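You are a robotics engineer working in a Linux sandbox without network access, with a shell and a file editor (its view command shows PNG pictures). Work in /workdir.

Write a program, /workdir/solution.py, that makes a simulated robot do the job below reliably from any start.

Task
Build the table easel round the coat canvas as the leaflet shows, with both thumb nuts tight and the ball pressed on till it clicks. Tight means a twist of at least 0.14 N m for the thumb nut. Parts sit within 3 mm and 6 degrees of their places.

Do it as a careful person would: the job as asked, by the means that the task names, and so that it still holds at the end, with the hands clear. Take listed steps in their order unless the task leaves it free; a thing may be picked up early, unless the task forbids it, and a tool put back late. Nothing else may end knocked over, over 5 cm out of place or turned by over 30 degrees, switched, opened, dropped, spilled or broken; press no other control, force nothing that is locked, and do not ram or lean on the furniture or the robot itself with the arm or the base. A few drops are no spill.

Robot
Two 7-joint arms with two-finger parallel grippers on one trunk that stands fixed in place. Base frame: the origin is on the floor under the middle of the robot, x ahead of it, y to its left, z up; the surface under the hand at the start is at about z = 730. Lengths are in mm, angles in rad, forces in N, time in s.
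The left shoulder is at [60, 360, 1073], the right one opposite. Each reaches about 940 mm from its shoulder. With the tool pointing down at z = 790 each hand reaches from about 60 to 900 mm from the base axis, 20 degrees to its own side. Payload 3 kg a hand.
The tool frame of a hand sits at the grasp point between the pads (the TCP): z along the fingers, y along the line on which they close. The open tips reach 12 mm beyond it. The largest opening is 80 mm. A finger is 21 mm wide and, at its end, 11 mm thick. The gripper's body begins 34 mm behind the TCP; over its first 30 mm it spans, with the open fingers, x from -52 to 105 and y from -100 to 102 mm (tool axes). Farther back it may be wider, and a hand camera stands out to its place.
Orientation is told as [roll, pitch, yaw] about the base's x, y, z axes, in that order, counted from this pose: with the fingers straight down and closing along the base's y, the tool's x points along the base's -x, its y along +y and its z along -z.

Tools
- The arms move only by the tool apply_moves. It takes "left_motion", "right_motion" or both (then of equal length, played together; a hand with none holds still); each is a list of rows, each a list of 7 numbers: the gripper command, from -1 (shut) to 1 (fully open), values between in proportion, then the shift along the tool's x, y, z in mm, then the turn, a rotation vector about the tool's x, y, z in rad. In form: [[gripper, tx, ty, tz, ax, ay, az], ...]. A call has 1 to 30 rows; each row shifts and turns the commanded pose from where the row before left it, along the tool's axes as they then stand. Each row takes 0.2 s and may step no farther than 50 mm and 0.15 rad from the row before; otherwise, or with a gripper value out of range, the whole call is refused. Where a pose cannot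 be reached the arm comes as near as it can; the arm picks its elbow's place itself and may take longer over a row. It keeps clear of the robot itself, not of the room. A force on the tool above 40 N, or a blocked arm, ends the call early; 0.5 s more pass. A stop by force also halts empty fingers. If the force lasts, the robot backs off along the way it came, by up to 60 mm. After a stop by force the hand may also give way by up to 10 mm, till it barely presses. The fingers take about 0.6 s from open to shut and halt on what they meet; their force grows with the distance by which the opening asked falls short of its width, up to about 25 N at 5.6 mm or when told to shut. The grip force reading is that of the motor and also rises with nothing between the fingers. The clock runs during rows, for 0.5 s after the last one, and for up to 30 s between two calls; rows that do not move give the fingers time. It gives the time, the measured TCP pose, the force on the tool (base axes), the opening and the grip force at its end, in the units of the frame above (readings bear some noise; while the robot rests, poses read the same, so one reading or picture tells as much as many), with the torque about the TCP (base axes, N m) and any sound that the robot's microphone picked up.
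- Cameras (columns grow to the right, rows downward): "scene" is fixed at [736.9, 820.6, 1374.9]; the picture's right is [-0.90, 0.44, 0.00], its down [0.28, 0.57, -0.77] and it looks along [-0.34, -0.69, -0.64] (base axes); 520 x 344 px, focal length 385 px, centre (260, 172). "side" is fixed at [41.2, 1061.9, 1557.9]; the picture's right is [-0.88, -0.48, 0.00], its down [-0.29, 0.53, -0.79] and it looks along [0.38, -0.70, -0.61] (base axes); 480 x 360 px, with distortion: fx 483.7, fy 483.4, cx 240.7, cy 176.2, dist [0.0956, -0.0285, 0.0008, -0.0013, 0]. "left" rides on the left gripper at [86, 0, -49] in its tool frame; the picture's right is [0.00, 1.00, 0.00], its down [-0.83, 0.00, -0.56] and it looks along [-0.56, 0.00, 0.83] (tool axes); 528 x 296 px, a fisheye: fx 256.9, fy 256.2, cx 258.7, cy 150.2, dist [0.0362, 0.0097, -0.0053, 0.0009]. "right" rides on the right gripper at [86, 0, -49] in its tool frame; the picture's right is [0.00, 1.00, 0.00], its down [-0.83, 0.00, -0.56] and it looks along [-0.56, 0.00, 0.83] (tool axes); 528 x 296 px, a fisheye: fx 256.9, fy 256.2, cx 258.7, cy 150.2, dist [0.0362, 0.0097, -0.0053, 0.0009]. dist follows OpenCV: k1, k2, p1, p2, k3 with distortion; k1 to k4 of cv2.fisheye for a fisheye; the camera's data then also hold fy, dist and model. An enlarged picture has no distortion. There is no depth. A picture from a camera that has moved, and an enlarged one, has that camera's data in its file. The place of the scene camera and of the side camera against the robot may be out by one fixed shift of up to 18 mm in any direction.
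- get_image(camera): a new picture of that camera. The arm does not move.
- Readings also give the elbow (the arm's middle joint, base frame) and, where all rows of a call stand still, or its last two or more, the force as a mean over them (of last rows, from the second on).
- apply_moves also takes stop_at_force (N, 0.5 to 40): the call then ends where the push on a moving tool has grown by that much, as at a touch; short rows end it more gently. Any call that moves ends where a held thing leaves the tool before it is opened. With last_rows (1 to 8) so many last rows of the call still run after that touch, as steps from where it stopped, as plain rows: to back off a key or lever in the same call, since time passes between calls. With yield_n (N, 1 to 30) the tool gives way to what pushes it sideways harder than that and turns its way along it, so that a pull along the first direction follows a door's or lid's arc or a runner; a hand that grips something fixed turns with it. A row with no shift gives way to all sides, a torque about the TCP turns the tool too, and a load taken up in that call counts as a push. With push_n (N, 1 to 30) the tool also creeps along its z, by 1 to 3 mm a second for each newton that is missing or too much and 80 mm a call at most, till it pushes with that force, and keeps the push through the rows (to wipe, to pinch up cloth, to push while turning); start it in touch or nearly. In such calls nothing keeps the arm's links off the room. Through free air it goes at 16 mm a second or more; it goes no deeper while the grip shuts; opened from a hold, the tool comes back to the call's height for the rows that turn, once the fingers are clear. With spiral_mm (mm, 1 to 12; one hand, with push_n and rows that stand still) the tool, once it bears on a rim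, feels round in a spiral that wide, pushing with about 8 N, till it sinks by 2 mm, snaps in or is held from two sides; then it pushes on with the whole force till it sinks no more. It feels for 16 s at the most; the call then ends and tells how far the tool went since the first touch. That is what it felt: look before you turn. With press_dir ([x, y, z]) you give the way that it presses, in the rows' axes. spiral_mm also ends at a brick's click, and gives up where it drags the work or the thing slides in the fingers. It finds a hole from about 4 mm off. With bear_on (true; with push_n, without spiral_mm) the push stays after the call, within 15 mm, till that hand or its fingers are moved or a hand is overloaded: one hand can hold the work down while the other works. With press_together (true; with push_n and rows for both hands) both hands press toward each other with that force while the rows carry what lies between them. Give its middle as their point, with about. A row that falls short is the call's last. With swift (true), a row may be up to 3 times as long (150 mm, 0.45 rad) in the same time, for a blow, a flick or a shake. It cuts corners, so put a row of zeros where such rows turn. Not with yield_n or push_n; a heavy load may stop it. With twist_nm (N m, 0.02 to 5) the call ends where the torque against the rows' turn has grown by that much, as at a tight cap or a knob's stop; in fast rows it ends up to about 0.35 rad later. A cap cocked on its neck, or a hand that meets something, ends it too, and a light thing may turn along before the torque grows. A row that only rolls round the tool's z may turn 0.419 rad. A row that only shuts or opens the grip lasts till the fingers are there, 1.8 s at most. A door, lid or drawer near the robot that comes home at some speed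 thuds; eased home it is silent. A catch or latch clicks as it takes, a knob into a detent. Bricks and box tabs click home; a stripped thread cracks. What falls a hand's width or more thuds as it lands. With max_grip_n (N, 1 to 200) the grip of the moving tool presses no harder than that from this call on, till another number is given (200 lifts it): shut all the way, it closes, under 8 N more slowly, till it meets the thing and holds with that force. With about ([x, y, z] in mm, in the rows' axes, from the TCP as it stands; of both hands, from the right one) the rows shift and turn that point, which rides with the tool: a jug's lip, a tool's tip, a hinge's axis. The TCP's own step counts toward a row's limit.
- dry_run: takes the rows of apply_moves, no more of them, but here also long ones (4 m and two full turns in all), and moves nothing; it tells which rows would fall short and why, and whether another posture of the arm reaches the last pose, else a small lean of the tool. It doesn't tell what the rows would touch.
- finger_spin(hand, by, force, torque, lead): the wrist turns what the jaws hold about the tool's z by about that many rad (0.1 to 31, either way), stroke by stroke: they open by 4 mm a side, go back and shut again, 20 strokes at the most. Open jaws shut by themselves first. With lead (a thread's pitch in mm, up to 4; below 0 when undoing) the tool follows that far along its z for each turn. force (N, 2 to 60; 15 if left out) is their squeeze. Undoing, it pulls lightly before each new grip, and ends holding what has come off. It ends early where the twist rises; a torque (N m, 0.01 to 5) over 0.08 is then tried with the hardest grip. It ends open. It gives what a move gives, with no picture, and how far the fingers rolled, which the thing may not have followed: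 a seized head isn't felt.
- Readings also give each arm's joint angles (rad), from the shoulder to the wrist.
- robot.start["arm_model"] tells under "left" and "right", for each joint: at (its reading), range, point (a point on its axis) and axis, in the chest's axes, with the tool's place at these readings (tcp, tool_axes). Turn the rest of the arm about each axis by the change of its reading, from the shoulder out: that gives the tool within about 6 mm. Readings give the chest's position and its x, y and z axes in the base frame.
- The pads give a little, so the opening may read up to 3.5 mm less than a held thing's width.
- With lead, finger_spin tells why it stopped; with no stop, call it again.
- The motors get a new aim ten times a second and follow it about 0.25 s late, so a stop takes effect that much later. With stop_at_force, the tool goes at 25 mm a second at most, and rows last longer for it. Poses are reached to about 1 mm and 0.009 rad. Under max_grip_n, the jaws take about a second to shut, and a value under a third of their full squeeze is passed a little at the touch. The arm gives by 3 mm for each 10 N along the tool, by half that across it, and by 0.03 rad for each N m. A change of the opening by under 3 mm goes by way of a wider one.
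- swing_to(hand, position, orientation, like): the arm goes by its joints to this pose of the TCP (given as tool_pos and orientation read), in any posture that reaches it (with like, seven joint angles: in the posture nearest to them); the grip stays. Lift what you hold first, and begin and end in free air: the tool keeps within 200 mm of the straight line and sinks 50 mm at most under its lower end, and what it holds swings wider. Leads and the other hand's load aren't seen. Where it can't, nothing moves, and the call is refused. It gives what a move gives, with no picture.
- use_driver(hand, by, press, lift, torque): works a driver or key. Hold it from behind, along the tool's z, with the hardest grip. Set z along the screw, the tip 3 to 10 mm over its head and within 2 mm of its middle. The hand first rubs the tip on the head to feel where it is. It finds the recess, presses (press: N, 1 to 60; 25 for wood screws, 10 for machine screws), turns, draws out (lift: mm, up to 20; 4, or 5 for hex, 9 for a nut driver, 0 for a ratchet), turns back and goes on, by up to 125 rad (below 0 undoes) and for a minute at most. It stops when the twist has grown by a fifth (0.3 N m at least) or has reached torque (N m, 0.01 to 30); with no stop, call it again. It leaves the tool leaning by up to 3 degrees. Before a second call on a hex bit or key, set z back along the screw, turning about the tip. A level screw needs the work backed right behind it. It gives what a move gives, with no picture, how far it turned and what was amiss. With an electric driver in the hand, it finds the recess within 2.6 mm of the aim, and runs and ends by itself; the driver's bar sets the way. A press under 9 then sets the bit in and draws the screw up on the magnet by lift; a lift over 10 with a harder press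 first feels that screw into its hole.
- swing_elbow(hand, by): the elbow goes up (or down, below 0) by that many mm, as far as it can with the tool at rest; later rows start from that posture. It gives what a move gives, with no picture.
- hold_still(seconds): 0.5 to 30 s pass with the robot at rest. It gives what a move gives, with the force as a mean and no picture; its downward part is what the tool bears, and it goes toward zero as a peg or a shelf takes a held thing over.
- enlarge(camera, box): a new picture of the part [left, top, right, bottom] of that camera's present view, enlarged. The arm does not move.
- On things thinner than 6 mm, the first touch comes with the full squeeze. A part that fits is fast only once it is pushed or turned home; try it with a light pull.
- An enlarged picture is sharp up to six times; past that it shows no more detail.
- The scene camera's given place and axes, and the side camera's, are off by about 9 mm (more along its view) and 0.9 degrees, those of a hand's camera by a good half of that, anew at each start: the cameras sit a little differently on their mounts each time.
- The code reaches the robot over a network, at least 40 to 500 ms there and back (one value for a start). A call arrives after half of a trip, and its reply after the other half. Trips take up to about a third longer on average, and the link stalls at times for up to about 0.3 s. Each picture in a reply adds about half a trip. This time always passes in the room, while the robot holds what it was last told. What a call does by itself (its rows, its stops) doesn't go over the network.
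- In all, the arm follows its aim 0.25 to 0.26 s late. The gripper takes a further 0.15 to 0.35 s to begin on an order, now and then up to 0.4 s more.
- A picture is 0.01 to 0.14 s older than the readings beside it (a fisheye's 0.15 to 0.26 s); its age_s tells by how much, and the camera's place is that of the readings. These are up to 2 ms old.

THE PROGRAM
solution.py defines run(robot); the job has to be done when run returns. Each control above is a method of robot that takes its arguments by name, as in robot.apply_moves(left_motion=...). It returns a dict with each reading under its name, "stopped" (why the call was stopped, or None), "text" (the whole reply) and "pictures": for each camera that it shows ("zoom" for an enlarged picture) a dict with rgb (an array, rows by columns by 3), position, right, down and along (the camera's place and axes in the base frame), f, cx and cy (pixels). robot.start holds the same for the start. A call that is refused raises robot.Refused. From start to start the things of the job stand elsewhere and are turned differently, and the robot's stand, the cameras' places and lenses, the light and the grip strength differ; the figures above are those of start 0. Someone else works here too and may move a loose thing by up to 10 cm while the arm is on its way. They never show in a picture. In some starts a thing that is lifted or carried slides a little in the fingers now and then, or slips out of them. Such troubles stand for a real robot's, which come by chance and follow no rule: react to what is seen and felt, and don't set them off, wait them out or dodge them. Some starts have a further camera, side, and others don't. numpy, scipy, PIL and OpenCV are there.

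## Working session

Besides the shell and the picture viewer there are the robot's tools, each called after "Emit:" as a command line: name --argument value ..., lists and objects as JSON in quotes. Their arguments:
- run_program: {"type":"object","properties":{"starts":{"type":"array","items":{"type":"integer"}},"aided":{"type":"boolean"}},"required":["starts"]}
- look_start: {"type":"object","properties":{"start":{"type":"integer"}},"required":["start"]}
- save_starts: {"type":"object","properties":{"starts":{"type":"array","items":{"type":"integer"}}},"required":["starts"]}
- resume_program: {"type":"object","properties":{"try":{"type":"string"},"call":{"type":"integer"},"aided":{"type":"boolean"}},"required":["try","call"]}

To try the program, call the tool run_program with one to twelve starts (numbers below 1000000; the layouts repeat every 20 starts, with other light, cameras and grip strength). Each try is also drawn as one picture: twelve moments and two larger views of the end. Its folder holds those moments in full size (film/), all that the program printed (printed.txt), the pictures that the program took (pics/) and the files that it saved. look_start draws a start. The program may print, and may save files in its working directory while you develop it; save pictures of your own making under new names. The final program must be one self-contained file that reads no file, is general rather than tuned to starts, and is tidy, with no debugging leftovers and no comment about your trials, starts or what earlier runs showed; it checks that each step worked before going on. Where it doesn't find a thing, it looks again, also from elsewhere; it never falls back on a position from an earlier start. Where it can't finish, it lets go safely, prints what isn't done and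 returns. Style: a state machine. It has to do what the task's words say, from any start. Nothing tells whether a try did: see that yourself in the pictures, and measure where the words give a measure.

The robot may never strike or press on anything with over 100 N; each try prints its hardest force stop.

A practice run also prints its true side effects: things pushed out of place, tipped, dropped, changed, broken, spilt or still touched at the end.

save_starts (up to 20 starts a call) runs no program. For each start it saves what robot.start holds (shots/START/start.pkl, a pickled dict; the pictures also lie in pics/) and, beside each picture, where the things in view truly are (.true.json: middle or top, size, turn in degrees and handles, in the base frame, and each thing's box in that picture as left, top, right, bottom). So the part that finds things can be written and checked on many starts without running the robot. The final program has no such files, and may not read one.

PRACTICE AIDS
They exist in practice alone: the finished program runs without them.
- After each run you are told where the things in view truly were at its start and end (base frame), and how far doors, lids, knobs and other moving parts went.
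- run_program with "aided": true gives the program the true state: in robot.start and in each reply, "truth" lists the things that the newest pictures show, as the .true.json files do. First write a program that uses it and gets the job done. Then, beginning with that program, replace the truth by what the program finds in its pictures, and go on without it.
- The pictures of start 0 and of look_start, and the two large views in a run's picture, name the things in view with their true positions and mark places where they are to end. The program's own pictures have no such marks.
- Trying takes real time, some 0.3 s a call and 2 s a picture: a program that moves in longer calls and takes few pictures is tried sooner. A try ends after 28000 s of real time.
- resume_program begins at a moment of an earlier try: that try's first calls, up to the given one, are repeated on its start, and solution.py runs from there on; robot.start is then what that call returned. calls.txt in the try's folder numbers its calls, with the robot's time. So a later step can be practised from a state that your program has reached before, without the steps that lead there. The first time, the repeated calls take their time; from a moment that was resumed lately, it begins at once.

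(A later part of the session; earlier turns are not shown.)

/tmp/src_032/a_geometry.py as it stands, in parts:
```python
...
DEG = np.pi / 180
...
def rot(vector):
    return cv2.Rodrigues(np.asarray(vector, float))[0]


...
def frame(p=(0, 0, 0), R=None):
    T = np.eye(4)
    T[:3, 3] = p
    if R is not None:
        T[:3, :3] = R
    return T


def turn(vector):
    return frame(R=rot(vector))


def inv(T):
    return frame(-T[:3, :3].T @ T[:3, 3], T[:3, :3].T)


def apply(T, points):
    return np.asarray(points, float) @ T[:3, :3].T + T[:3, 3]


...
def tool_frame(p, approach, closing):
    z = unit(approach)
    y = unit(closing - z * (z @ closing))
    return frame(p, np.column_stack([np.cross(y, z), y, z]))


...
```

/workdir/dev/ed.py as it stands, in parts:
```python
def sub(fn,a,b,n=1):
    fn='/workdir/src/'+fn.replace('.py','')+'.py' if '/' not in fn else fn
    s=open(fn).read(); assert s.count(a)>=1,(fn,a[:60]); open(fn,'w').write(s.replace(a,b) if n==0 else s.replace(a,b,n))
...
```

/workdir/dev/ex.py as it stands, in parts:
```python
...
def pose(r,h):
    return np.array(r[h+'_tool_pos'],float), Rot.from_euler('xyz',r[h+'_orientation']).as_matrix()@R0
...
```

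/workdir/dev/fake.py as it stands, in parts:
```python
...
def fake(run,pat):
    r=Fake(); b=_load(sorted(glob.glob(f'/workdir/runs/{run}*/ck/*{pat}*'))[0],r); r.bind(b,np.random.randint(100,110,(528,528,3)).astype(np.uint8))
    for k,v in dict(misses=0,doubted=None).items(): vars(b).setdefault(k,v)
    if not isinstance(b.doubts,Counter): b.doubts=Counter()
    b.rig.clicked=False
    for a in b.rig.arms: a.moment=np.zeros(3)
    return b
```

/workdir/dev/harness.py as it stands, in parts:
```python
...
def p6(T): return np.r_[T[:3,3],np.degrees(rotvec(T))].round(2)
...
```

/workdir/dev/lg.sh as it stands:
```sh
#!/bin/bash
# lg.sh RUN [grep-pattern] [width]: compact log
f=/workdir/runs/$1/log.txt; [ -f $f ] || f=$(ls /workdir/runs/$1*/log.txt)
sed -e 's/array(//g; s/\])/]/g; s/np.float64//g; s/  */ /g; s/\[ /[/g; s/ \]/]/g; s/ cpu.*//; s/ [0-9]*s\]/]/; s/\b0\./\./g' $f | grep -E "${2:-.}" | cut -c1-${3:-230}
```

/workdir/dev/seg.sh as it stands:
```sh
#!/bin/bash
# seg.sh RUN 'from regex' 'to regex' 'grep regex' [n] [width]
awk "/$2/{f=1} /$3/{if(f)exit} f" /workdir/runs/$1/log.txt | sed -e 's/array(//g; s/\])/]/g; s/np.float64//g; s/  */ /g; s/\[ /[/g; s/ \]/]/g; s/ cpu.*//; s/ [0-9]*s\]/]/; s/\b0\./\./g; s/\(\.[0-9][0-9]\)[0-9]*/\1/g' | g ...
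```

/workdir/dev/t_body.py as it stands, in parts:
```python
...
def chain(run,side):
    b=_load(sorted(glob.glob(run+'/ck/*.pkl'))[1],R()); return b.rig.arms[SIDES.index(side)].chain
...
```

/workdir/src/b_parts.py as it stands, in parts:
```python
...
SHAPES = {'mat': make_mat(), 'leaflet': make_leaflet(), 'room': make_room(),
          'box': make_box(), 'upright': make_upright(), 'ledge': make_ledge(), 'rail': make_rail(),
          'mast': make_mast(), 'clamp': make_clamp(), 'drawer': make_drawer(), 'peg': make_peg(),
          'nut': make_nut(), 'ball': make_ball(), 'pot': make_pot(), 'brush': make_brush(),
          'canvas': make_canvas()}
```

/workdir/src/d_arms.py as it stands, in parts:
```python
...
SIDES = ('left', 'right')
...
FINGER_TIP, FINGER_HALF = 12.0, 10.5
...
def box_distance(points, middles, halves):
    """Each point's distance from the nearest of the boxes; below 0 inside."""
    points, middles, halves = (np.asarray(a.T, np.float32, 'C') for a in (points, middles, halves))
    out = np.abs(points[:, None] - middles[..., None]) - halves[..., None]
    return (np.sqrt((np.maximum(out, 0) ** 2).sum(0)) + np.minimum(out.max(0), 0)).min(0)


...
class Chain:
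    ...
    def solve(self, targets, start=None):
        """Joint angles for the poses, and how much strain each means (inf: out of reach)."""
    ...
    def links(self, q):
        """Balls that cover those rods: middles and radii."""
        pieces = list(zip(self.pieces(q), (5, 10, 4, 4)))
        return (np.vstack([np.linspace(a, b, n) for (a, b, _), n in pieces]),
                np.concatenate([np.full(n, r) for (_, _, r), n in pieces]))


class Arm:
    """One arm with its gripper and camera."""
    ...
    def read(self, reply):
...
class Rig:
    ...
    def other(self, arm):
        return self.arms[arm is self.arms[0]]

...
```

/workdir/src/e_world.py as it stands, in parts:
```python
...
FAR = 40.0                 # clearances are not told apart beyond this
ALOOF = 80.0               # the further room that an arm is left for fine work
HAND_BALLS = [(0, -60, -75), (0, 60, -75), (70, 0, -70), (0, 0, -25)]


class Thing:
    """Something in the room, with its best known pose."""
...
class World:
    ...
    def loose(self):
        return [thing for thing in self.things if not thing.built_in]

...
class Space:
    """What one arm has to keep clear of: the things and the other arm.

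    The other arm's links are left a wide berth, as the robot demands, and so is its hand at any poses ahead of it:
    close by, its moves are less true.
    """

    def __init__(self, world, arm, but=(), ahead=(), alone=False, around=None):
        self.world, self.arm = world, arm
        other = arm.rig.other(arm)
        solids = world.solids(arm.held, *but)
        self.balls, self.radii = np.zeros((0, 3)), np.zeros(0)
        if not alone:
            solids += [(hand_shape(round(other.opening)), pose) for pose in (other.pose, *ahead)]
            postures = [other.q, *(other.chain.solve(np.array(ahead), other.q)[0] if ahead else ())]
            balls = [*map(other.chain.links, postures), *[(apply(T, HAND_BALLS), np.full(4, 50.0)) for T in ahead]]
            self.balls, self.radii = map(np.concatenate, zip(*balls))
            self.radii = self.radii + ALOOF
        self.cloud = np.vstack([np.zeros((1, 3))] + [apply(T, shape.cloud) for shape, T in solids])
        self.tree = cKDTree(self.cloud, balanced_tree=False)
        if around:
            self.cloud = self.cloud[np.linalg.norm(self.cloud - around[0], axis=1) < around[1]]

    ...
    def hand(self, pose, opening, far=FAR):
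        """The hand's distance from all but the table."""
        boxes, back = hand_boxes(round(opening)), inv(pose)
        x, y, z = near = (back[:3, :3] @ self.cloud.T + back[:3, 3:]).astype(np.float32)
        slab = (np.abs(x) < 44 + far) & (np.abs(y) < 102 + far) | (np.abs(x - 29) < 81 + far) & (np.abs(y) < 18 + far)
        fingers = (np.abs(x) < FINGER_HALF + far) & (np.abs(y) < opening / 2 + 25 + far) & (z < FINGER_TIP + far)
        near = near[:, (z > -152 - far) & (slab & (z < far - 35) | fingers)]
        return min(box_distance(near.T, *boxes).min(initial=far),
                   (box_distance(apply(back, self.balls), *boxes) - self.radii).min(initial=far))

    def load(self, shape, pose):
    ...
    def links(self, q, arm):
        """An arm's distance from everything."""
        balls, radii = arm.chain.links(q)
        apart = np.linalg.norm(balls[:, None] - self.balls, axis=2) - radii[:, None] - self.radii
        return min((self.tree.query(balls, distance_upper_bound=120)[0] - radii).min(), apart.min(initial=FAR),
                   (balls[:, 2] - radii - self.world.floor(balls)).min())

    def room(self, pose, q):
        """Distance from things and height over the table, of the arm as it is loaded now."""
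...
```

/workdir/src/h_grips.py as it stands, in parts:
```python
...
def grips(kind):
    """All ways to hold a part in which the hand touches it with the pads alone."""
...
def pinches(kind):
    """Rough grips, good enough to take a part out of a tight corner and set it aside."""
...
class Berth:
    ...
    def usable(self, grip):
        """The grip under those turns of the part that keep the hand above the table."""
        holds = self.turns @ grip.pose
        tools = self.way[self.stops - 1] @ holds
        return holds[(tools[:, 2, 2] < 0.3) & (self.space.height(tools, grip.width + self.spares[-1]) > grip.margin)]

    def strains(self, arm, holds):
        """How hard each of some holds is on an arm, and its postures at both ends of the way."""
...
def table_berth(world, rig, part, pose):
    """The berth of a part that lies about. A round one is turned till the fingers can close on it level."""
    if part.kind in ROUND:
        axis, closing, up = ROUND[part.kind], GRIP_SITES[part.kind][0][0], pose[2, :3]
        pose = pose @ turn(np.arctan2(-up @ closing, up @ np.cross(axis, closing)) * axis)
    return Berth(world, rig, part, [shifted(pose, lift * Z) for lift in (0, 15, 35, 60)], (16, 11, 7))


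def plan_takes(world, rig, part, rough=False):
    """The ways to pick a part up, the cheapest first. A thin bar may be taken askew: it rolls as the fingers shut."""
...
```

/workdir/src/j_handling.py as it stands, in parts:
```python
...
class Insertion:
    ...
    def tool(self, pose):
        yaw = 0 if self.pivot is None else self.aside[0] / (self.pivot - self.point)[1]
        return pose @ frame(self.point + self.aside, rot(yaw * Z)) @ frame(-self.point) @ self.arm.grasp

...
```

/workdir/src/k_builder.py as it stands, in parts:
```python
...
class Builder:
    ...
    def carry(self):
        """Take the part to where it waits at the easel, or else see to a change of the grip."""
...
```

View /workdir/start0/pics/000_side.png

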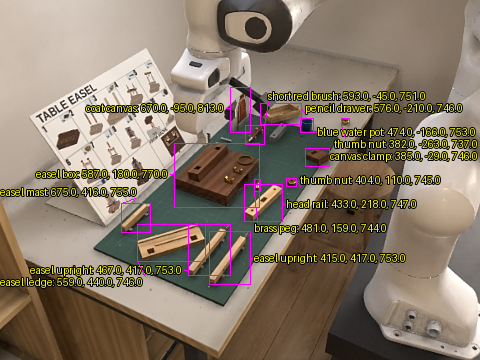

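```bash
cd /workdir; dev/seg.sh 038_start67 'canvas FIND' 'GIVE_UP' . 22 200; grep -E "^(77[6-9]|78[0-9]) " runs/038_start67/replies.txt | sed -E 's/(\.[0-9]{3})[0-9]+/\1/g; s/left_(ft|mom|open|grip|orient|tool|joint|mean)[^|]*\|//g; s/right_(grip_force|joint)[^|]*\|//g' | cut -c1-560; for r in 034_start42 034_start49; do grep -B6 -A3 "canvas slipped" runs/$r/log.txt | cut -c1-200 | head -12; done; ls runs/038_start67 runs/038_start67/film
```

```text
[769] == canvas FIND
[776] part [591.38 -484.39 729.65 .06 .03 -28.6] plan direct right 1.07 1.16 grip [. -34. 142.64 -110.4 110.4 29.58] z [.24 .44 -.87] 32
[776] == canvas PICK
[780] last look [.23 .2 -.03 .03 -.08 .08] .91 106
[783] closed 15.3 16 [.18 -.34 -.43 -.12 -.24 .17] [.1 .8 -.8]
[784] == canvas CARRY
[784] route direct .09 z [-.13 .5 -.86] x [-.07 -.86 -.5] 26 0
[786] TROUBLE the canvas slipped out of the fingers
[786] == canvas RECOVER
[787] TROUBLE the right arm did not get there: it fell short
[787] == canvas RECOVER
[799] == canvas FIND
[907] TROUBLE no canvas is in sight
[907] == canvas RECOVER
[907] == canvas FIND
[1015] TROUBLE no canvas is in sight
[1015] == canvas RECOVER
[1015] == canvas FIND
[1123] TROUBLE no canvas is in sight
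[1123] == canvas RECOVER
[1123] == canvas FIND
[1231] TROUBLE no canvas is in sight
776 enlarge {'camera': 'right', 'box': [141, 11, 376, 245]} 1.91 times; it has an f, cx and cy of its own
777 apply_moves {'right_motion': '1 rows'} clock: 1559.3 |         right_tool_pos: [559.3, -483.7, 972.2] | right_orientation: [-0.213, 0.187, 1.372] | right_ft_force: [-0.3, -0.6, 0.3] | right_mean force: [0.01, 0.06, -0.02] | right_moment: [-0.03, 0.01, 0.02] | right_opening: 46.1 |   right joints allow a turn about the tool's z of: [3.316, -2.269]
778 swing_to {'hand': 'right', 'position': [560.789, -540.791, 924.201], 'orientation': [0.000, -0.524, 1.071], 'like': [-0.490, 0.191, 0.024, 2.256, 0.741, 0.826, -2.086]} clock: 1561.7 |        right_tool_pos: [561.1, -540.7, 924.7] | right_orientation: [0.002, -0.529, 1.07] | right_ft_force: [0.4, 0.7, -0.1] | right_moment: [0.01, 0.0, -0.01] | right_opening: 31.7 |  right_joint angles: [-0.496, 0.192, 0.03, 2.253, 0.744, 0.831, -2.089]
779 hold_still {'seconds': 0.6} clock: 1563.0 |         right_tool_pos: [561.1, -540.8, 924.7] | right_orientation: [0.002, -0.529, 1.07] | right_ft_force: [-0.3, -0.6, 0.8] | right_mean force: [-0.09, 0.04, -0.09] | right_moment: [0.02, 0.03, 0.01] | right_opening: 31.7 |  right_joint angles: [-0.496, 0.192, 0.03, 2.255, 0.742, 0.829, -2.087]
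780 enlarge {'camera': 'right', 'box': [124, 0, 383, 258]} 1.67 times; it has an f, cx and cy of its own
781 apply_moves {'right_motion': '10 rows', 'stop_at_force': 5} clock: 1566.1 |        right_tool_pos: [572.4, -518.9, 882.5] | right_orientation: [0.003, -0.529, 1.07] | right_ft_force: [-0.1, -1.0, -0.2] | right_moment: [-0.03, 0.02, -0.02] | right_opening: 31.7 |   right joints allow a turn about the tool's z of: [4.189, -1.571]
782 apply_moves {'right_motion': '5 rows', 'stop_at_force': 5} clock: 1567.8 |        right_tool_pos: [575.4, -514.9, 872.8] | right_orientation: [0.002, -0.529, 1.07] | right_ft_force: [-0.3, 0.7, 0.3] | right_moment: [0.0, 0.0, 0.01] | right_opening: 31.7 |   right joints allow a turn about the tool's z of: [4.189, -1.571]
783 apply_moves {'right_motion': '1 rows', 'max_grip_n': 200.0} clock: 1569.1 |         right_tool_pos: [575.4, -514.8, 872.5] | right_orientation: [0.003, -0.529, 1.07] | right_ft_force: [0.1, 0.8, -0.8] | right_mean force: [0.15, 0.35, 0.23] | right_moment: [-0.03, 0.0, 0.03] | right_opening: 15.3 |   right joints allow a turn about the tool's z of: [4.189, -1.571]
784 apply_moves {'right_motion': '8 rows'} clock: 1571.4 |        right_tool_pos: [575.3, -514.0, 931.8] | right_orientation: [0.002, -0.527, 1.07] | right_ft_force: [-0.3, 0.1, -1.1] | right_moment: [-0.01, -0.02, -0.03] | right_opening: 15.3 |   right joints allow a turn about the tool's z of: [4.014, -1.571]
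785 swing_to {'hand': 'right', 'position': [489.066, -488.237, 991.013], 'orientation': [0.002, -0.526, 1.070], 'like': [-0.443, -0.172, -0.001, 2.521, 0.698, 0.895, -1.989]} clock: 1573.1 |        right_tool_pos: [489.3, -488.3, 990.7] | right_orientation: [0.002, -0.529, 1.07] | right_ft_force: [0.6, 0.5, -1.1] | right_moment: [-0.03, 0.0, 0.01] | right_opening: 15.3 |  right_joint angles: [-0.475, -0.173, 0.03, 2.52, 0.705, 0.899, -1.995]
786 swing_to {'hand': 'right', 'position': [626.071, 43.868, 991.011], 'orientation': [0.166, -0.520, 1.489], 'like': [0.464, 0.467, 0.062, 1.695, 0.635, 0.925, -1.392]} clock: 1575.5 |        right_tool_pos: [648.3, -63.3, 998.4] | right_orientation: [0.153, -0.511, 1.419] | right_ft_force: [0.0, 5.8, 0.1] | right_moment: [-0.35, -0.04, 0.02] | right_opening: 0.0 |   heard: thud | stopped (right hand): the held thing left the tool; the commanded pose is now the measured one
787 apply_moves {'right_motion': '8 rows'} clock: 1577.9 |        right_tool_pos: [654.4, -103.0, 1050.2] | right_orientation: [0.145, -0.508, 1.415] | right_ft_force: [0.2, -0.6, 0.9] | right_moment: [0.03, -0.07, -0.01] | right_opening: 0.0 |   right joints allow a turn about the tool's z of: [3.491, -2.269]
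788 swing_to {'hand': 'right', 'position': [500.850, -182.604, 1038.900], 'orientation': [0.010, -0.169, 0.837], 'like': [0.364, -0.244, -0.003, 2.471, 0.123, 0.772, -0.559]} clock: 1580.2 |        right_tool_pos: [500.9, -182.6, 1038.4] | right_orientation: [0.01, -0.169, 0.836] | right_ft_force: [-1.1, -0.5, -1.0] | right_moment: [-0.01, -0.04, 0.0] | right_opening: 0.0 |  right_joint angles: [0.335, -0.243, 0.026, 2.471, 0.134, 0.773, -0.565]
789 hold_still {'seconds': 0.6} clock: 1581.5 |         right_tool_pos: [501.0, -182.2, 1038.6] | right_orientation: [0.011, -0.168, 0.838] | right_ft_force: [0.5, -0.3, 0.0] | right_mean force: [-0.1, 0.21, -0.03] | right_moment: [0.01, -0.02, 0.01] | right_opening: 0.0 |  right_joint angles: [0.335, -0.243, 0.026, 2.47, 0.133, 0.775, -0.565]
[852 1780s] box [ 0.15 -0.06 -0.09  0.   -0.    0.04] 0.75 1231
[852 1780s] easel [687.93 -19.27 737.98   0.     0.     0.02] [array([-0.22,  0.12, -0.04]), array([0.  , 0.07, 0.05]), array([ 0.03,  0.05, -0.01]), array([-0.06,  0.05,  0.03]), array([-0.09,  0.03,
[852 1780s] joint [-0.23  0.06 -0.03 -0.05  0.02  0.03] supports [array([ 0.61,  0.05, -0.13, -0.08, -1.74,  0.06])]
[852 1780s] shares 
[852 1780s] == canvas INSERT cpu 310 real 2336 mem 310
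[856 1793s]   entered 0 (np.float64(1.861531084188755), array([ 0.68, -0.11,  0.  ])) 0.66
[857 1795s] TROUBLE the canvas slipped out of the fingers
[857 1795s] == canvas RECOVER cpu 310 real 2351 mem 310
[858 1798s] == canvas VERIFY cpu 310 real 2352 mem 310
[862 1799s] box [ 0.04 -0.   -0.04  0.   -0.   -0.05] 0.58 965
[815 1954s] == mast NEXT_STEP cpu 420 real 2709 mem 302
[815 1954s] == canvas FIND cpu 420 real 2709 mem 302
[824 1974s] part [ 619.49 -294.03  736.97    0.01   -0.12    0.17] plan direct right 0.98 1.0 grip [   0.    -34.    141.87 -116.4   116.4    20.53] z [ 0.    0.34 -0.94] 32
[824 1974s] == canvas PICK cpu 427 real 2742 mem 302
[828 1987s] last look [-0.02  0.03  0.26  0.05  0.08 -0.02] 0.9 115
[831 1994s] closed 15.5 16 [-0.03  0.56 -0.24 -0.06  0.17  0.25] [ 0.2 -0.6 -0.4]
[832 1997s] TROUBLE the canvas slipped out of the fingers
[832 1997s] == canvas RECOVER cpu 428 real 2753 mem 302
[839 2007s] == canvas FIND cpu 429 real 2762 mem 302
[866 2046s] hole 0.04 [ 0.33 -0.94 -0.11]
runs/038_start67:
calls.txt
ck
film
film.png
log.txt
pics
printed.txt
replies.txt
snap
solution.py

runs/038_start67/film:
00_0s.png
01_60s.png
02_165s.png
03_263s.png
04_511s.png
05_785s.png
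06_1088s.png
07_1343s.png
08_1839s.png
09_2260s.png
10_2930s.png
11_3247s.png
```

```bash
cd /workdir; cat > /tmp/e1.py <<'EOF'
exec(open('/workdir/dev/ed.py').read())
sub('e_world',"""HAND_BALLS = [(0, -60, -75), (0, 60, -75), (70, 0, -70), (0, 0, -25)]
""","""HAND_BALLS = [(0, -60, -75), (0, 60, -75), (70, 0, -70), (0, 0, -25)]
POST = np.array([(-160.0, 0, z) for z in range(760, 1600, 40)])        # the robot's own, between the arms
POST_RADIUS, COLUMN_RADIUS = 55.0, 80.0                                # a column is what an arm stands on
""")
sub('e_world',"""    \"\"\"What one arm has to keep clear of: the things and the other arm.
""","""    \"\"\"What one arm has to keep clear of: the things, the robot's body and the other arm.
""")
sub('e_world',"""        self.balls, self.radii = np.zeros((0, 3)), np.zeros(0)
        if not alone:""","""        balls = [(POST, np.full(len(POST), POST_RADIUS))]
        if not alone:""")
sub('e_world',"""            balls = [*map(other.chain.links, postures), *[(apply(T, HAND_BALLS), np.full(4, 50.0)) for T in ahead]]
            self.balls, self.radii = map(np.concatenate, zip(*balls))
            self.radii = self.radii + ALOOF
""","""            theirs = [*map(other.chain.links, postures), *[(apply(T, HAND_BALLS), np.full(4, 50.0)) for T in ahead]]
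            balls += [(middles, radii + ALOOF) for middles, radii in theirs]
        self.balls, self.radii = map(np.concatenate, zip(*balls))
        columns = [each.chain.points[0] - drop * Z for each in arm.rig.arms for drop in range(0, 330, 40)]
        self.for_hand = np.vstack([self.balls, columns]), np.r_[self.radii, np.full(len(columns), COLUMN_RADIUS)]
""")
sub('e_world',"""        return min(box_distance(near.T, *boxes).min(initial=far),
                   (box_distance(apply(back, self.balls), *boxes) - self.radii).min(initial=far))
""","""        balls, radii = apply(back, self.for_hand[0]), self.for_hand[1]
        close = np.linalg.norm(balls + 70 * Z, axis=1) < radii + 140 + far
        distances = box_distance(np.vstack([balls[close], near.T]), *boxes)
        distances[:close.sum()] -= radii[close]
        return distances.min(initial=far)
""")
sub('e_world',"apart.min(initial=FAR),","apart.min(), FAR,")
EOF
python3 /tmp/e1.py; cat dev/ed.py; cat > /tmp/t1.py <<'EOF'
exec(open('/workdir/dev/fake.py').read())
b=fake('038_start79','0281_right_peg_CARRY')
arm=b.arm
_sw=Arm.swing
def sw(s,pose,q): print('swing',s.side,pose[:3,3],q); _sw(s,pose,q)
Arm.swing=sw
t=time.time(); print(b.carry(),time.time()-t)
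EOF
OPENBLAS_NUM_THREADS=1 python3 /tmp/t1.py; dev/seg.sh 038_start95 'right_peg FIND' 'GIVE_UP' . 24 200; ls runs/038_start95/ck | tail -30 | head -8
```

```text
def sub(fn,a,b,n=1):
    fn='/workdir/src/'+fn.replace('.py','')+'.py' if '/' not in fn else fn
    s=open(fn).read(); assert s.count(a)>=1,(fn,a[:60]); open(fn,'w').write(s.replace(a,b) if n==0 else s.replace(a,b,n))
def cut(fn,a,b,new):
    """replace from the start of a up to (not including) b; b=None: to the end"""
    fn='/workdir/src/'+fn.replace('.py','')+'.py' if '/' not in fn else fn
    s=open(fn).read(); i=s.index(a); j=len(s) if b is None else s.index(b,i+1); open(fn,'w').write(s[:i]+new+s[j:])
route direct 0.2473270627651515 z [ 0.78  0.14 -0.61] x [ 0.62 -0.22  0.75] 22.7 0
swing left [308.58 300.55 993.21] [-0.59  0.04  0.01  2.8   0.99  1.91 -3.24]
swing left [316.57 349.76 893.26] [ 0.19  0.01 -0.01  2.61 -0.19  1.36 -2.27]
swing left [438.39  -7.94 993.21] [ 0.97 -0.01 -0.03  2.42 -1.37  0.82 -1.3 ]
swing left [502.94 -70.66 825.51] [ 1.02  0.57 -0.12  2.04 -1.55  0.72 -1.02]
State.ALIGN 0.2918508052825928
[188] == right_peg FIND
[204] lay flat peg .18 -.24 (.95, .95)
[204] hindrance 30.0 None
[204] == right_peg FIND
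[215] lay flat peg .19 -.82 (.94, .94)
[215] hindrance 30.0 None
[215] == right_peg FIND
[226] lay flat peg .24 -.43 (.94, .94)
[226] hindrance 30.0 None
[226] TROUBLE the right peg cannot be gripped where it lies
[226] == right_peg RECOVER
[226] == right_peg FIND
[237] lay flat peg .36 -.49 (.94, .95)
[237] hindrance 30.0 None
[237] == right_peg FIND
[248] lay flat peg .37 -.49 (.93, .93)
[248] hindrance 30.0 None
[248] == right_peg FIND
[259] lay flat peg .18 -.17 (.94, .94)
[259] hindrance 30.0 None
[259] TROUBLE the right peg cannot be gripped where it lies
[259] == right_peg RECOVER
[259] == right_peg FIND
[270] lay flat peg .27 -.71 (.94, .95)
0347_right_peg_FIND.pkl
0358_right_peg_FIND.pkl
0358_right_peg_RECOVER.pkl
0369_right_peg_FIND.pkl
0380_right_peg_FIND.pkl
0391_right_peg_FIND.pkl
0391_right_peg_RECOVER.pkl
0402_right_peg_FIND.pkl
```

```bash
cd /workdir; cat > /tmp/t2.py <<'EOF'
exec(open('/workdir/dev/fake.py').read())
b=fake('038_start95','0226_right_peg_FIND')
part=b.part; print(p6(part.pose), part.pose[:3,2], [(t.kind,t.centre) for t in b.world.loose() if t.kind=='peg'], 'box',p6(b.easel.box.pose))
_hb=hand_boxes
def variant(wedge):
    global hand_boxes
    @functools.lru_cache(maxsize=None)
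    def hb(o):
        m,h=_hb(o); s=np.array(wedge,float)
        return np.vstack([m[:10],s.mean(2),m[13:]]),np.vstack([h[:10],(s[...,1]-s[...,0])/2,h[13:]])
    hand_boxes=hb; grips.cache_clear(); pinches.cache_clear()
for name,w in dict(now=[((-52, -30), (-27, 27), (-83, -45)), ((-47, -30), (-55, 55), (-83, -43)),((-41, -30), (-90, 90), (-83, -41))],
   a=[((-52, -30), (-27, 27), (-83, -45))], b=[((-52, -30), (-27, 27), (-83, -45)),((-40,-30),(-90,90),(-83,-43))]).items():
    variant(w)
    for rough in (False,True):
        t=plan_takes(b.world,b.rig,part,rough)
        print(name,rough,len(t))
        for o in t[:2]:
            sp=Space(b.world,o.arm,but=[part],alone=True); P=apply(inv(o.tool),sp.cloud); d=box_distance(P,*hand_boxes(round(o.opening)))
            print('  ',o.arm.side,round(o.cost,2),o.opening,o.grip.width,'z',o.tool[:3,2],'x',o.tool[:3,0],'near',d.min(),P[d.argmin()],sp.cloud[d.argmin()])
EOF
OPENBLAS_NUM_THREADS=1 python3 /tmp/t2.py; dev/seg.sh 037_start75 'right_peg FIND' 'right_peg INSERT' 'part|hind|errand|TROUB|closed|route' 24 230; grep -h "errands" runs/038_start95/log.txt runs/037_start75/log.txt runs/03*_start{15,35}/log.txt | cut -c1-200
```

```text
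[840.04  58.88 743.65  90.67 -46.93  83.32] [ 0.46 -0.89 -0.  ] [('peg', array([ 748.82, -229.59,  738.49])), ('peg', array([848.99,  41.56, 743.65]))] box [737.24 130.14 737.95   0.     0.    -0.02]
now False 0
now True 0
a False 0
a True 0
b False 0
b True 0
[279] part [604.86 -85.85 744.55 -39.42 -82.47 -30.27] plan direct right 1.6 1.84 grip [-10.94 . 39. . 120. .] z [.35 -.35 -.87] 28.7
[286] closed 11.6 12.7 [-.32 -.54 -.67 -.23 .03 .21] [. -.6 .3]
[287] route direct .18 z [.37 .44 -.82] x [.93 -.24 .28] 22.7 0
[81 127s] errands [('peg', array([846.04,  39.52, 746.68]))]
[144 287s] errands [('peg', array([847.3 ,  39.53, 746.55]))]
[112 215s] errands [('peg', array([847.02,  39.55, 746.84]))]
```

```bash
cd /workdir; dev/lg.sh 038_start95 . 200 | sed -n 1,200p | awk '/errands/{f=1} /left_upright INSERT/{exit} f' | head -30; echo; dev/lg.sh 037_start75 . 200 | awk '/errands/{f=1} /left_upright INSERT/{exit} f' | head -30;  ls runs/038_start95/ck | head -8
```

```text
[81] errands [('peg', [846.04, 39.52, 746.68])]
[81] == - NEXT_STEP
[81] == right_upright FIND
[88] lay flat peg .17 .35 (.93, .94)
[88] hindrance 30.0 None
[88] == right_upright FIND
[96] lay flat upright 3.53 7.49 (.9, .9)
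[96] part [616.78 450.32 752.29 90. .03 .02] plan direct left .17 .33 grip [. -2.64 85. -76.58 -76.58 -64.26] z [-. .17 -.98] 30
[96] == right_upright PICK
[101] last look [.18 .22 .1 .04 -.01 -.06] .89 150
[104] closed 13.0 14 [.43 -. .64 .07 -.11 -.] [1.1 -.7 .1]
[105] == right_upright CARRY
[105] route direct .16 z [-.02 -.98 -.17] x [.14 -.17 .98] 24 0
[109] == right_upright ALIGN
[121] in hand [-.07 .32 -.8 -.21 .54 -.46] .74
[122] box [-.66 -.23 .12 -. . -.05] .84 2010
[122] easel [737.11 130.17 737.98 . -. -.08] [[.23, -.14, .07], [-.08, -.05, -.02], [. , -.03, -.03], [-.1 , -.06, .01], [-.11, -.09, .01]]
[122] joint [-.13 .08 .18 .05 -.47 .31] supports [[., ., ., ., ., .]]
[122] shares 
[122] == right_upright INSERT
[124] entered 0 ((15.572033713499422), [-.16, -.19, .]) -1.75
[125] fed ((4.215817315707682), [.19, -.22, .]) aside [-.11 -.13 .] F [-.45 .1 1.05] M [.02 -.01 .]
[126] bound ((.030034736746870294), [-.1 , -.11, .]) aside [-.11 -.13 .] F [.34 -.4 1.16] M [-.02 -.02 .02]
[126] clicked False
[126] == right_upright CONFIRM
[130] box [-.42 -.18 -.06 . -. -.01] .87 962
[130] easel [736.99 130.11 737.98 . -. -.11] [[.14, -.08, .03], [-.06, -.04, -.01], [-.08, -.03, .01]]
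[130] locate [.09 .08 -.09 -.15 .08 -.11] .88 438
[130] confirm [.09 .08 -.09 -.15 .08 -.11] slid [.6 -.1 .47 -. -.09 .07]
[131] released [-.5 .5 .5] 23.9

[144] errands [('peg', [847.3 , 39.53, 746.55])]
[144] == - NEXT_STEP
[144] == right_upright FIND
[153] lay flat peg .11 .36 (.94, .94)
[153] hindrance 14.69 None
[153] part [838.94 57.54 744.59 90.9 -48.94 86.65] plan stopover left 11.29 12.19 grip [-11.87 . 27. 83.99 49.69 119.96] z [.33 -.1 -.94] 42
[153] == right_upright PICK
[157] last look [.21 .09 -.12 .08 -.03 -.] .91 72
[160] closed 11.6 26 [-.23 -.27 -.34 .11 -.09 .24] [.4 .2 1.1]
[161] == right_upright CARRY
[161] route stopover .88 z [-.24 .24 -.94] x [-.66 .66 .34] 28.7 0
[161] == right_upright PUT_DOWN
[167] put [.41 -.44 -.51 -.07 .23 .19]
[168] released [.1 .3 -.4] 28.6
[169] == right_upright FIND
[177] lay flat upright .12 8.52 (.94, .94)
[177] part [616.95 449.57 753.56 90.01 .05 .05] plan direct left .11 .26 grip [. -2.64 85. -76.58 -76.58 -64.26] z [-. .17 -.98] 30
[177] == right_upright PICK
[182] last look [-.06 .14 .21 .12 -.01 .09] .91 207
[185] closed 13.1 14 [.02 -.12 .36 .05 .04 .18] [-1.3 -1.4 .9]
[186] == right_upright CARRY
[186] route direct .16 z [-.02 -.98 -.17] x [.14 -.17 .98] 24 0
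[190] == right_upright ALIGN
[205] in hand [-.73 -.26 1.92 .26 1.66 .49] .71
[206] box [.83 -.09 -.06 . . -.13] .84 1922
[206] easel [738. 129.73 738.54 . . .08] [[-.25, -.05, .05], [.14, .04, .], [.06, .07, .03], [.12, .05, .04], [.11, .04, .06]]
[206] joint [.09 -.09 -.04 -.08 .02 -.36] supports [[., ., ., ., ., .]]
[206] shares 
[206] == right_upright INSERT
[208] entered 0 ((16.61877998920272), [-.1, .2, .]) .19
0000_-_SURVEY.pkl
0081_-_FORESEE.pkl
0081_-_NEXT_STEP.pkl
0081_right_upright_FIND.pkl
0088_right_upright_FIND.pkl
0096_right_upright_PICK.pkl
0105_right_upright_CARRY.pkl
0109_right_upright_ALIGN.pkl
```

```bash
cd /workdir; sed -i 's/0226_right_peg_FIND/0088_right_upright_FIND/; s/^for name,w in dict(now=/for name,w in dict(none=[((-32,-30),(-27,27),(-83,-45))],now=/' /tmp/t2.py; OPENBLAS_NUM_THREADS=1 python3 /tmp/t2.py; ls runs/038_start95/snap | head; ls runs/038_start95/pics | sed -n 28,40p
```

```text
[839.78  58.31 744.22  89.49 -53.95  90.05] [ 0.48 -0.88  0.  ] [('peg', array([ 748.82, -229.59,  738.49])), ('peg', array([849.06,  41.16, 744.22]))] box [737.36 130.09 737.99   0.     0.     0.01]
none False 0
none True 0
now False 0
now True 0
a False 0
a True 0
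b False 0
b True 0
0101_pick.jpg
0101_pick.pkl
0122_ALIGN.jpg
0122_ALIGN.pkl
0130_CONFIRM.jpg
0130_CONFIRM.pkl
0136_VERIFY.jpg
0136_VERIFY.pkl
0152_pick.jpg
0152_pick.pkl
026_zoom.png
031_zoom.json
031_zoom.png
032_zoom.json
032_zoom.png
036_zoom.json
036_zoom.png
037_zoom.json
037_zoom.png
041_zoom.json
041_zoom.png
042_zoom.json
042_zoom.png
```

```bash
cd /workdir; ls runs/038_start95/pics | sed -n 50,70p | tr '\n' ' '; python3 - <<'EOF'
import cv2,glob,numpy as np
fs=[f for f in sorted(glob.glob('/workdir/runs/038_start95/pics/*_zoom.png')) if 81<int(f.split('/')[-1][:3])<=88]
ims=[cv2.resize(cv2.imread(f),(440,440))[::-1,::-1] for f in fs]
ims.append(cv2.resize(cv2.imread(sorted(glob.glob('/workdir/runs/038_start95/film/*'))[0]),(600,440)))
cv2.imwrite('/workdir/view/p95.png',np.hstack(ims))
EOF
```

```text
062_zoom.png 066_zoom.json 066_zoom.png 069_zoom.json 069_zoom.png 077_zoom.json 077_zoom.png 081_zoom.json 081_zoom.png 085_zoom.json 085_zoom.png 088_zoom.json 088_zoom.png 092_zoom.json 092_zoom.png 095_zoom.json 095_zoom.png 099_zoom.json 099_zoom.png 104_zoom.json 104_zoom.png 
```

View /workdir/view/p95.png

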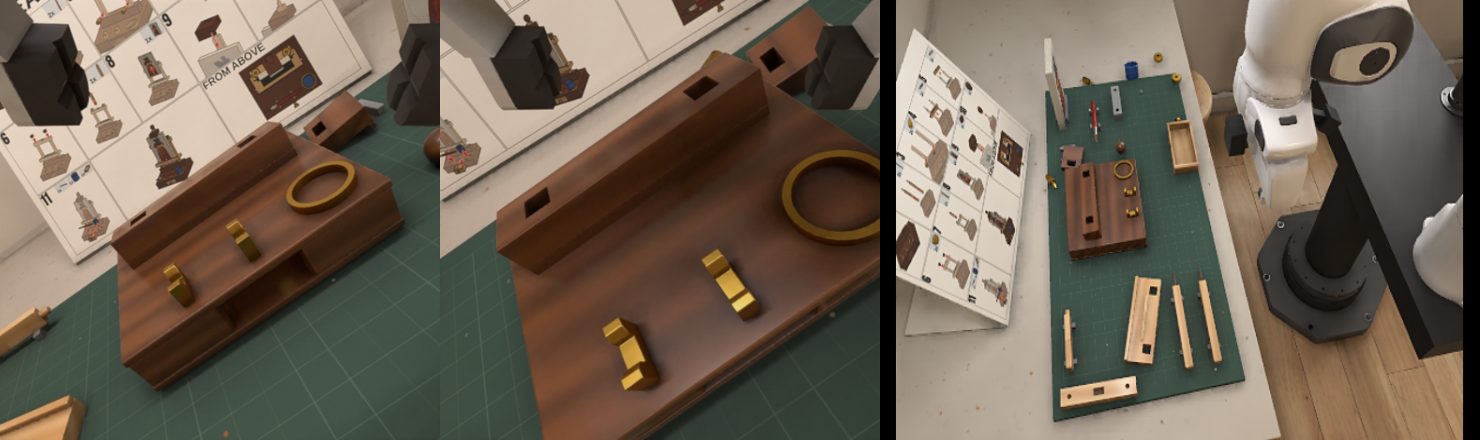

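```bash
cd /workdir; cat > /tmp/t3.py <<'EOF'
exec(open('/workdir/dev/fake.py').read())
b=fake('038_start95','0088_right_upright_FIND')
part=b.part; print([(t.kind,t.centre) for t in b.world.loose() if np.linalg.norm(t.centre-part.centre)<200])
be=table_berth(b.world,b.rig,part,part.pose); rows=[]
for g in grips('peg')+pinches('peg'):
    H=be.usable(g)
    if not len(H): continue
    for arm in b.rig.arms:
        st,near,far=be.strains(arm,H)
        for h,s,q in zip(H,st,near):
            T=be.way[0]@h
            r=be.room([T@frame(-o*Z) for o in (0,14,34,60)],g.width+7)
            s0=arm.chain.solve(T)[1][0]
            P=apply(inv(T),be.space.cloud); d=box_distance(P,*hand_boxes(round(g.width+7)))
            rows.append((r,s,s0,g.cost,g.width,SIDES.index(arm.side),*T[:3,2],*T[:3,0],*P[d.argmin()],*be.space.cloud[d.argmin()],be.space.links(q,arm)))
rows=np.array(rows); np.set_printoptions(precision=1,linewidth=200)
print(len(rows)); f=rows[np.isfinite(rows[:,2])]; print(f[np.argsort(-f[:,0])[:14]])
f=rows[rows[:,0]>1]; print(len(f)); print(f[np.argsort(f[:,1])[:8]])
EOF
OPENBLAS_NUM_THREADS=1 python3 /tmp/t3.py
```

```text
[('clamp', array([798.69,  -1.35, 749.67])), ('brush', array([741.96, -94.04, 751.19])), ('ball', array([688.54, -14.28, 749.42])), ('peg', array([849.06,  41.16, 744.22]))]
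1390
[[ -3.4   0.    0.    6.2  39.    0.    0.5   0.1  -0.9  -0.9  -0.1  -0.5  81.9  10.6 -65.  745.1  40.1 772.2  40. ]
 [ -3.6   0.    0.    5.5  39.    0.    0.5   0.1  -0.9  -0.9  -0.1  -0.5  76.6  10.  -63.9 750.3  40.1 772.2  39. ]
 [ -6.4   0.3   0.3   5.2  20.6   0.    0.4  -0.3  -0.9   0.7  -0.5   0.5 -43.4  20.6 -70.4 782.5  60.3 796.1  40. ]
 [ -7.1   0.3   0.3   4.4  20.6   0.    0.4  -0.3  -0.9   0.7  -0.5   0.5 -39.9  24.7 -70.3 782.5  55.1 796.1  38.6]
 [ -7.1   0.2   0.2   4.4  20.6   0.    0.3  -0.5  -0.8  -0.8   0.4  -0.5  81.3  -3.7 -74.9 767.6  99.1 772.9  33.5]
 [ -8.3   0.    0.    5.7  26.    0.    0.5  -0.1  -0.9   0.8  -0.2   0.5 -43.7   0.3 -70.5 782.5  55.1 796.1  38.6]
 [ -8.4   0.    0.    6.2  39.    0.    0.5   0.1  -0.9   0.9   0.1   0.5 -38.4 -26.8 -68.  779.2  60.3 796.5  40. ]
 [ -8.4   0.1   0.1   5.2  20.6   0.    0.3  -0.5  -0.8  -0.8   0.4  -0.5  82.4  -3.7 -73.6 767.6  99.1 772.9  35.2]
 [ -8.5   0.    0.    5.5  39.    0.    0.5   0.1  -0.9   0.9   0.1   0.5 -38.5 -42.  -60.1 781.4  75.8 788.   39. ]
 [ -9.1   1.3   1.3   5.2  20.6   0.    0.3  -0.5  -0.8   0.8  -0.4   0.5 -42.7 -15.5 -54.1 814.9  89.7 774.   34.3]
 [ -9.2   0.    0.    4.9  26.    0.    0.5  -0.1  -0.9   0.8  -0.2   0.5 -42.8   0.3 -72.  782.5  55.1 796.1  36.9]
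 [-10.4   1.3   1.3   4.4  20.6   0.    0.3  -0.5  -0.8   0.8  -0.4   0.5 -41.6 -15.5 -55.4 814.9  89.7 774.   33.1]
 [-10.7   1.3   1.3   4.4  20.6   0.    0.5  -0.5  -0.7   0.7  -0.3   0.7 -40.7 -12.2 -69.9 802.8  94.1 774.    0.8]
 [-10.8   0.3   0.1   5.7  26.    0.    0.6  -0.2  -0.8   0.7  -0.2   0.6 -40.8  -1.7 -68.8 780.8  57.7 783.7   9.4]]
54
[[  1.5   inf   inf   4.9  26.    0.    0.3  -0.1  -0.9   0.9  -0.3   0.3 -33.   -9.5 -32.9 814.9  55.8 774.   40. ]
 [  1.5   inf   inf   4.9  26.    1.    0.3  -0.1  -0.9   0.9  -0.3   0.3 -33.   -9.5 -32.9 814.9  55.8 774.   40. ]
 [  3.    inf   inf   5.7  26.    0.    0.3  -0.1  -0.9   0.9  -0.3   0.3 -55.    0.3 -62.6 782.5  55.1 796.1  40. ]
 [  3.    inf   inf   5.7  26.    1.    0.3  -0.1  -0.9   0.9  -0.3   0.3 -55.    0.3 -62.6 782.5  55.1 796.1  40. ]
 [  3.    inf   inf   4.9  26.    0.    0.2  -0.   -1.    0.9  -0.3   0.2  -4.4 -28.2  15.  859.1  62.1 737.7  40. ]
 [  3.    inf   inf   4.9  26.    1.    0.2  -0.   -1.    0.9  -0.3   0.2  -4.4 -28.2  15.  859.1  62.1 737.7  40. ]
 [  4.7   inf   inf   5.7  26.    0.    0.2  -0.   -1.    0.9  -0.3   0.2  -4.7 -28.2  16.7 859.1  62.1 737.7  40. ]
 [  4.7   inf   inf   5.7  26.    1.    0.2  -0.   -1.    0.9  -0.3   0.2  -4.7 -28.2  16.7 859.1  62.1 737.7  40. ]]
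```

```bash
cd /workdir; cat > /tmp/t4.py <<'EOF'
exec(open('/workdir/dev/fake.py').read())
b=fake('038_start95','0088_right_upright_FIND')
part=b.part
be=table_berth(b.world,b.rig,part,part.pose); rows=[]
cl=SHAPES['peg'].cloud; P0=be.way[0]; print(P0[:3,:3])
for skew in range(-90,90,6):
  closing=rot(skew*DEG*X)@Y
  for mid in (19.5,24,28,31):
    across=np.cross(closing,X); c=np.array([0,0,mid]); sel=cl[np.abs((cl-c)@across)<10.5]; lo,hi=((sel-c)@closing).min(),((sel-c)@closing).max()
    c=c+(lo+hi)/2*closing; w=hi-lo
    for tilt in np.arange(-48,49,4)*DEG:
      for flip in (1,-1):
        corner=FINGER_TIP*np.cos(tilt)+FINGER_HALF*abs(np.sin(tilt))
        h=tool_frame(c+(3-corner)*X,rot(tilt*closing)@X,flip*closing)
        T=P0@h
        if T[2,2]>0: T=P0@turn(np.pi*Z)@h
        if T[0,2]<0.1: continue
        r=be.room([T@frame(-o*Z) for o in (0,14,34,60)],w+7)
        if r>0:
            for arm in b.rig.arms:
                q,s=arm.chain.solve(T)
                if np.isfinite(s[0]): rows.append((r,s[0],q[0,3],skew,mid,tilt/DEG,w,SIDES.index(arm.side),*T[:3,2],*T[:3,0]))
rows=np.array(rows); np.set_printoptions(precision=2,linewidth=200)
print(len(rows)); print(rows[np.argsort(((8-rows[:,0])/5)**2+rows[:,1])[:14]])
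EOF
OPENBLAS_NUM_THREADS=1 python3 /tmp/t4.py
```

```text
[[ 0.    0.88  0.48]
 [-0.    0.48 -0.88]
 [-1.   -0.    0.  ]]
9
[[  0.98   0.49   0.7  -42.    31.   -24.    22.41   0.     0.38  -0.14  -0.91   0.86  -0.31   0.41]
 [  0.72   0.54   0.7  -36.    31.   -24.    21.62   0.     0.37  -0.18  -0.91   0.82  -0.39   0.41]
 [  0.51   0.57   0.69 -48.    31.   -24.    23.2    0.     0.4   -0.1   -0.91   0.89  -0.21   0.41]
 [  0.     0.75   0.67 -54.    31.   -24.    25.87   0.     0.4   -0.05  -0.91   0.91  -0.12   0.41]
 [  0.77   1.69   0.61 -42.    24.   -20.    23.27   0.     0.32  -0.11  -0.94   0.89  -0.31   0.34]
 [  0.73   1.91   0.59 -72.    28.   -24.    39.04   0.     0.4    0.07  -0.91  -0.9   -0.17  -0.41]
 [  1.01   2.15   0.58 -48.    24.   -20.    28.61   0.     0.33  -0.08  -0.94   0.91  -0.22   0.34]
 [  1.12   2.74   0.55 -72.    31.   -24.    39.04   0.     0.4    0.07  -0.91  -0.9   -0.17  -0.41]
 [  0.52   3.25   0.53 -54.    24.   -20.    32.24   0.     0.34  -0.05  -0.94   0.93  -0.12   0.34]]
```

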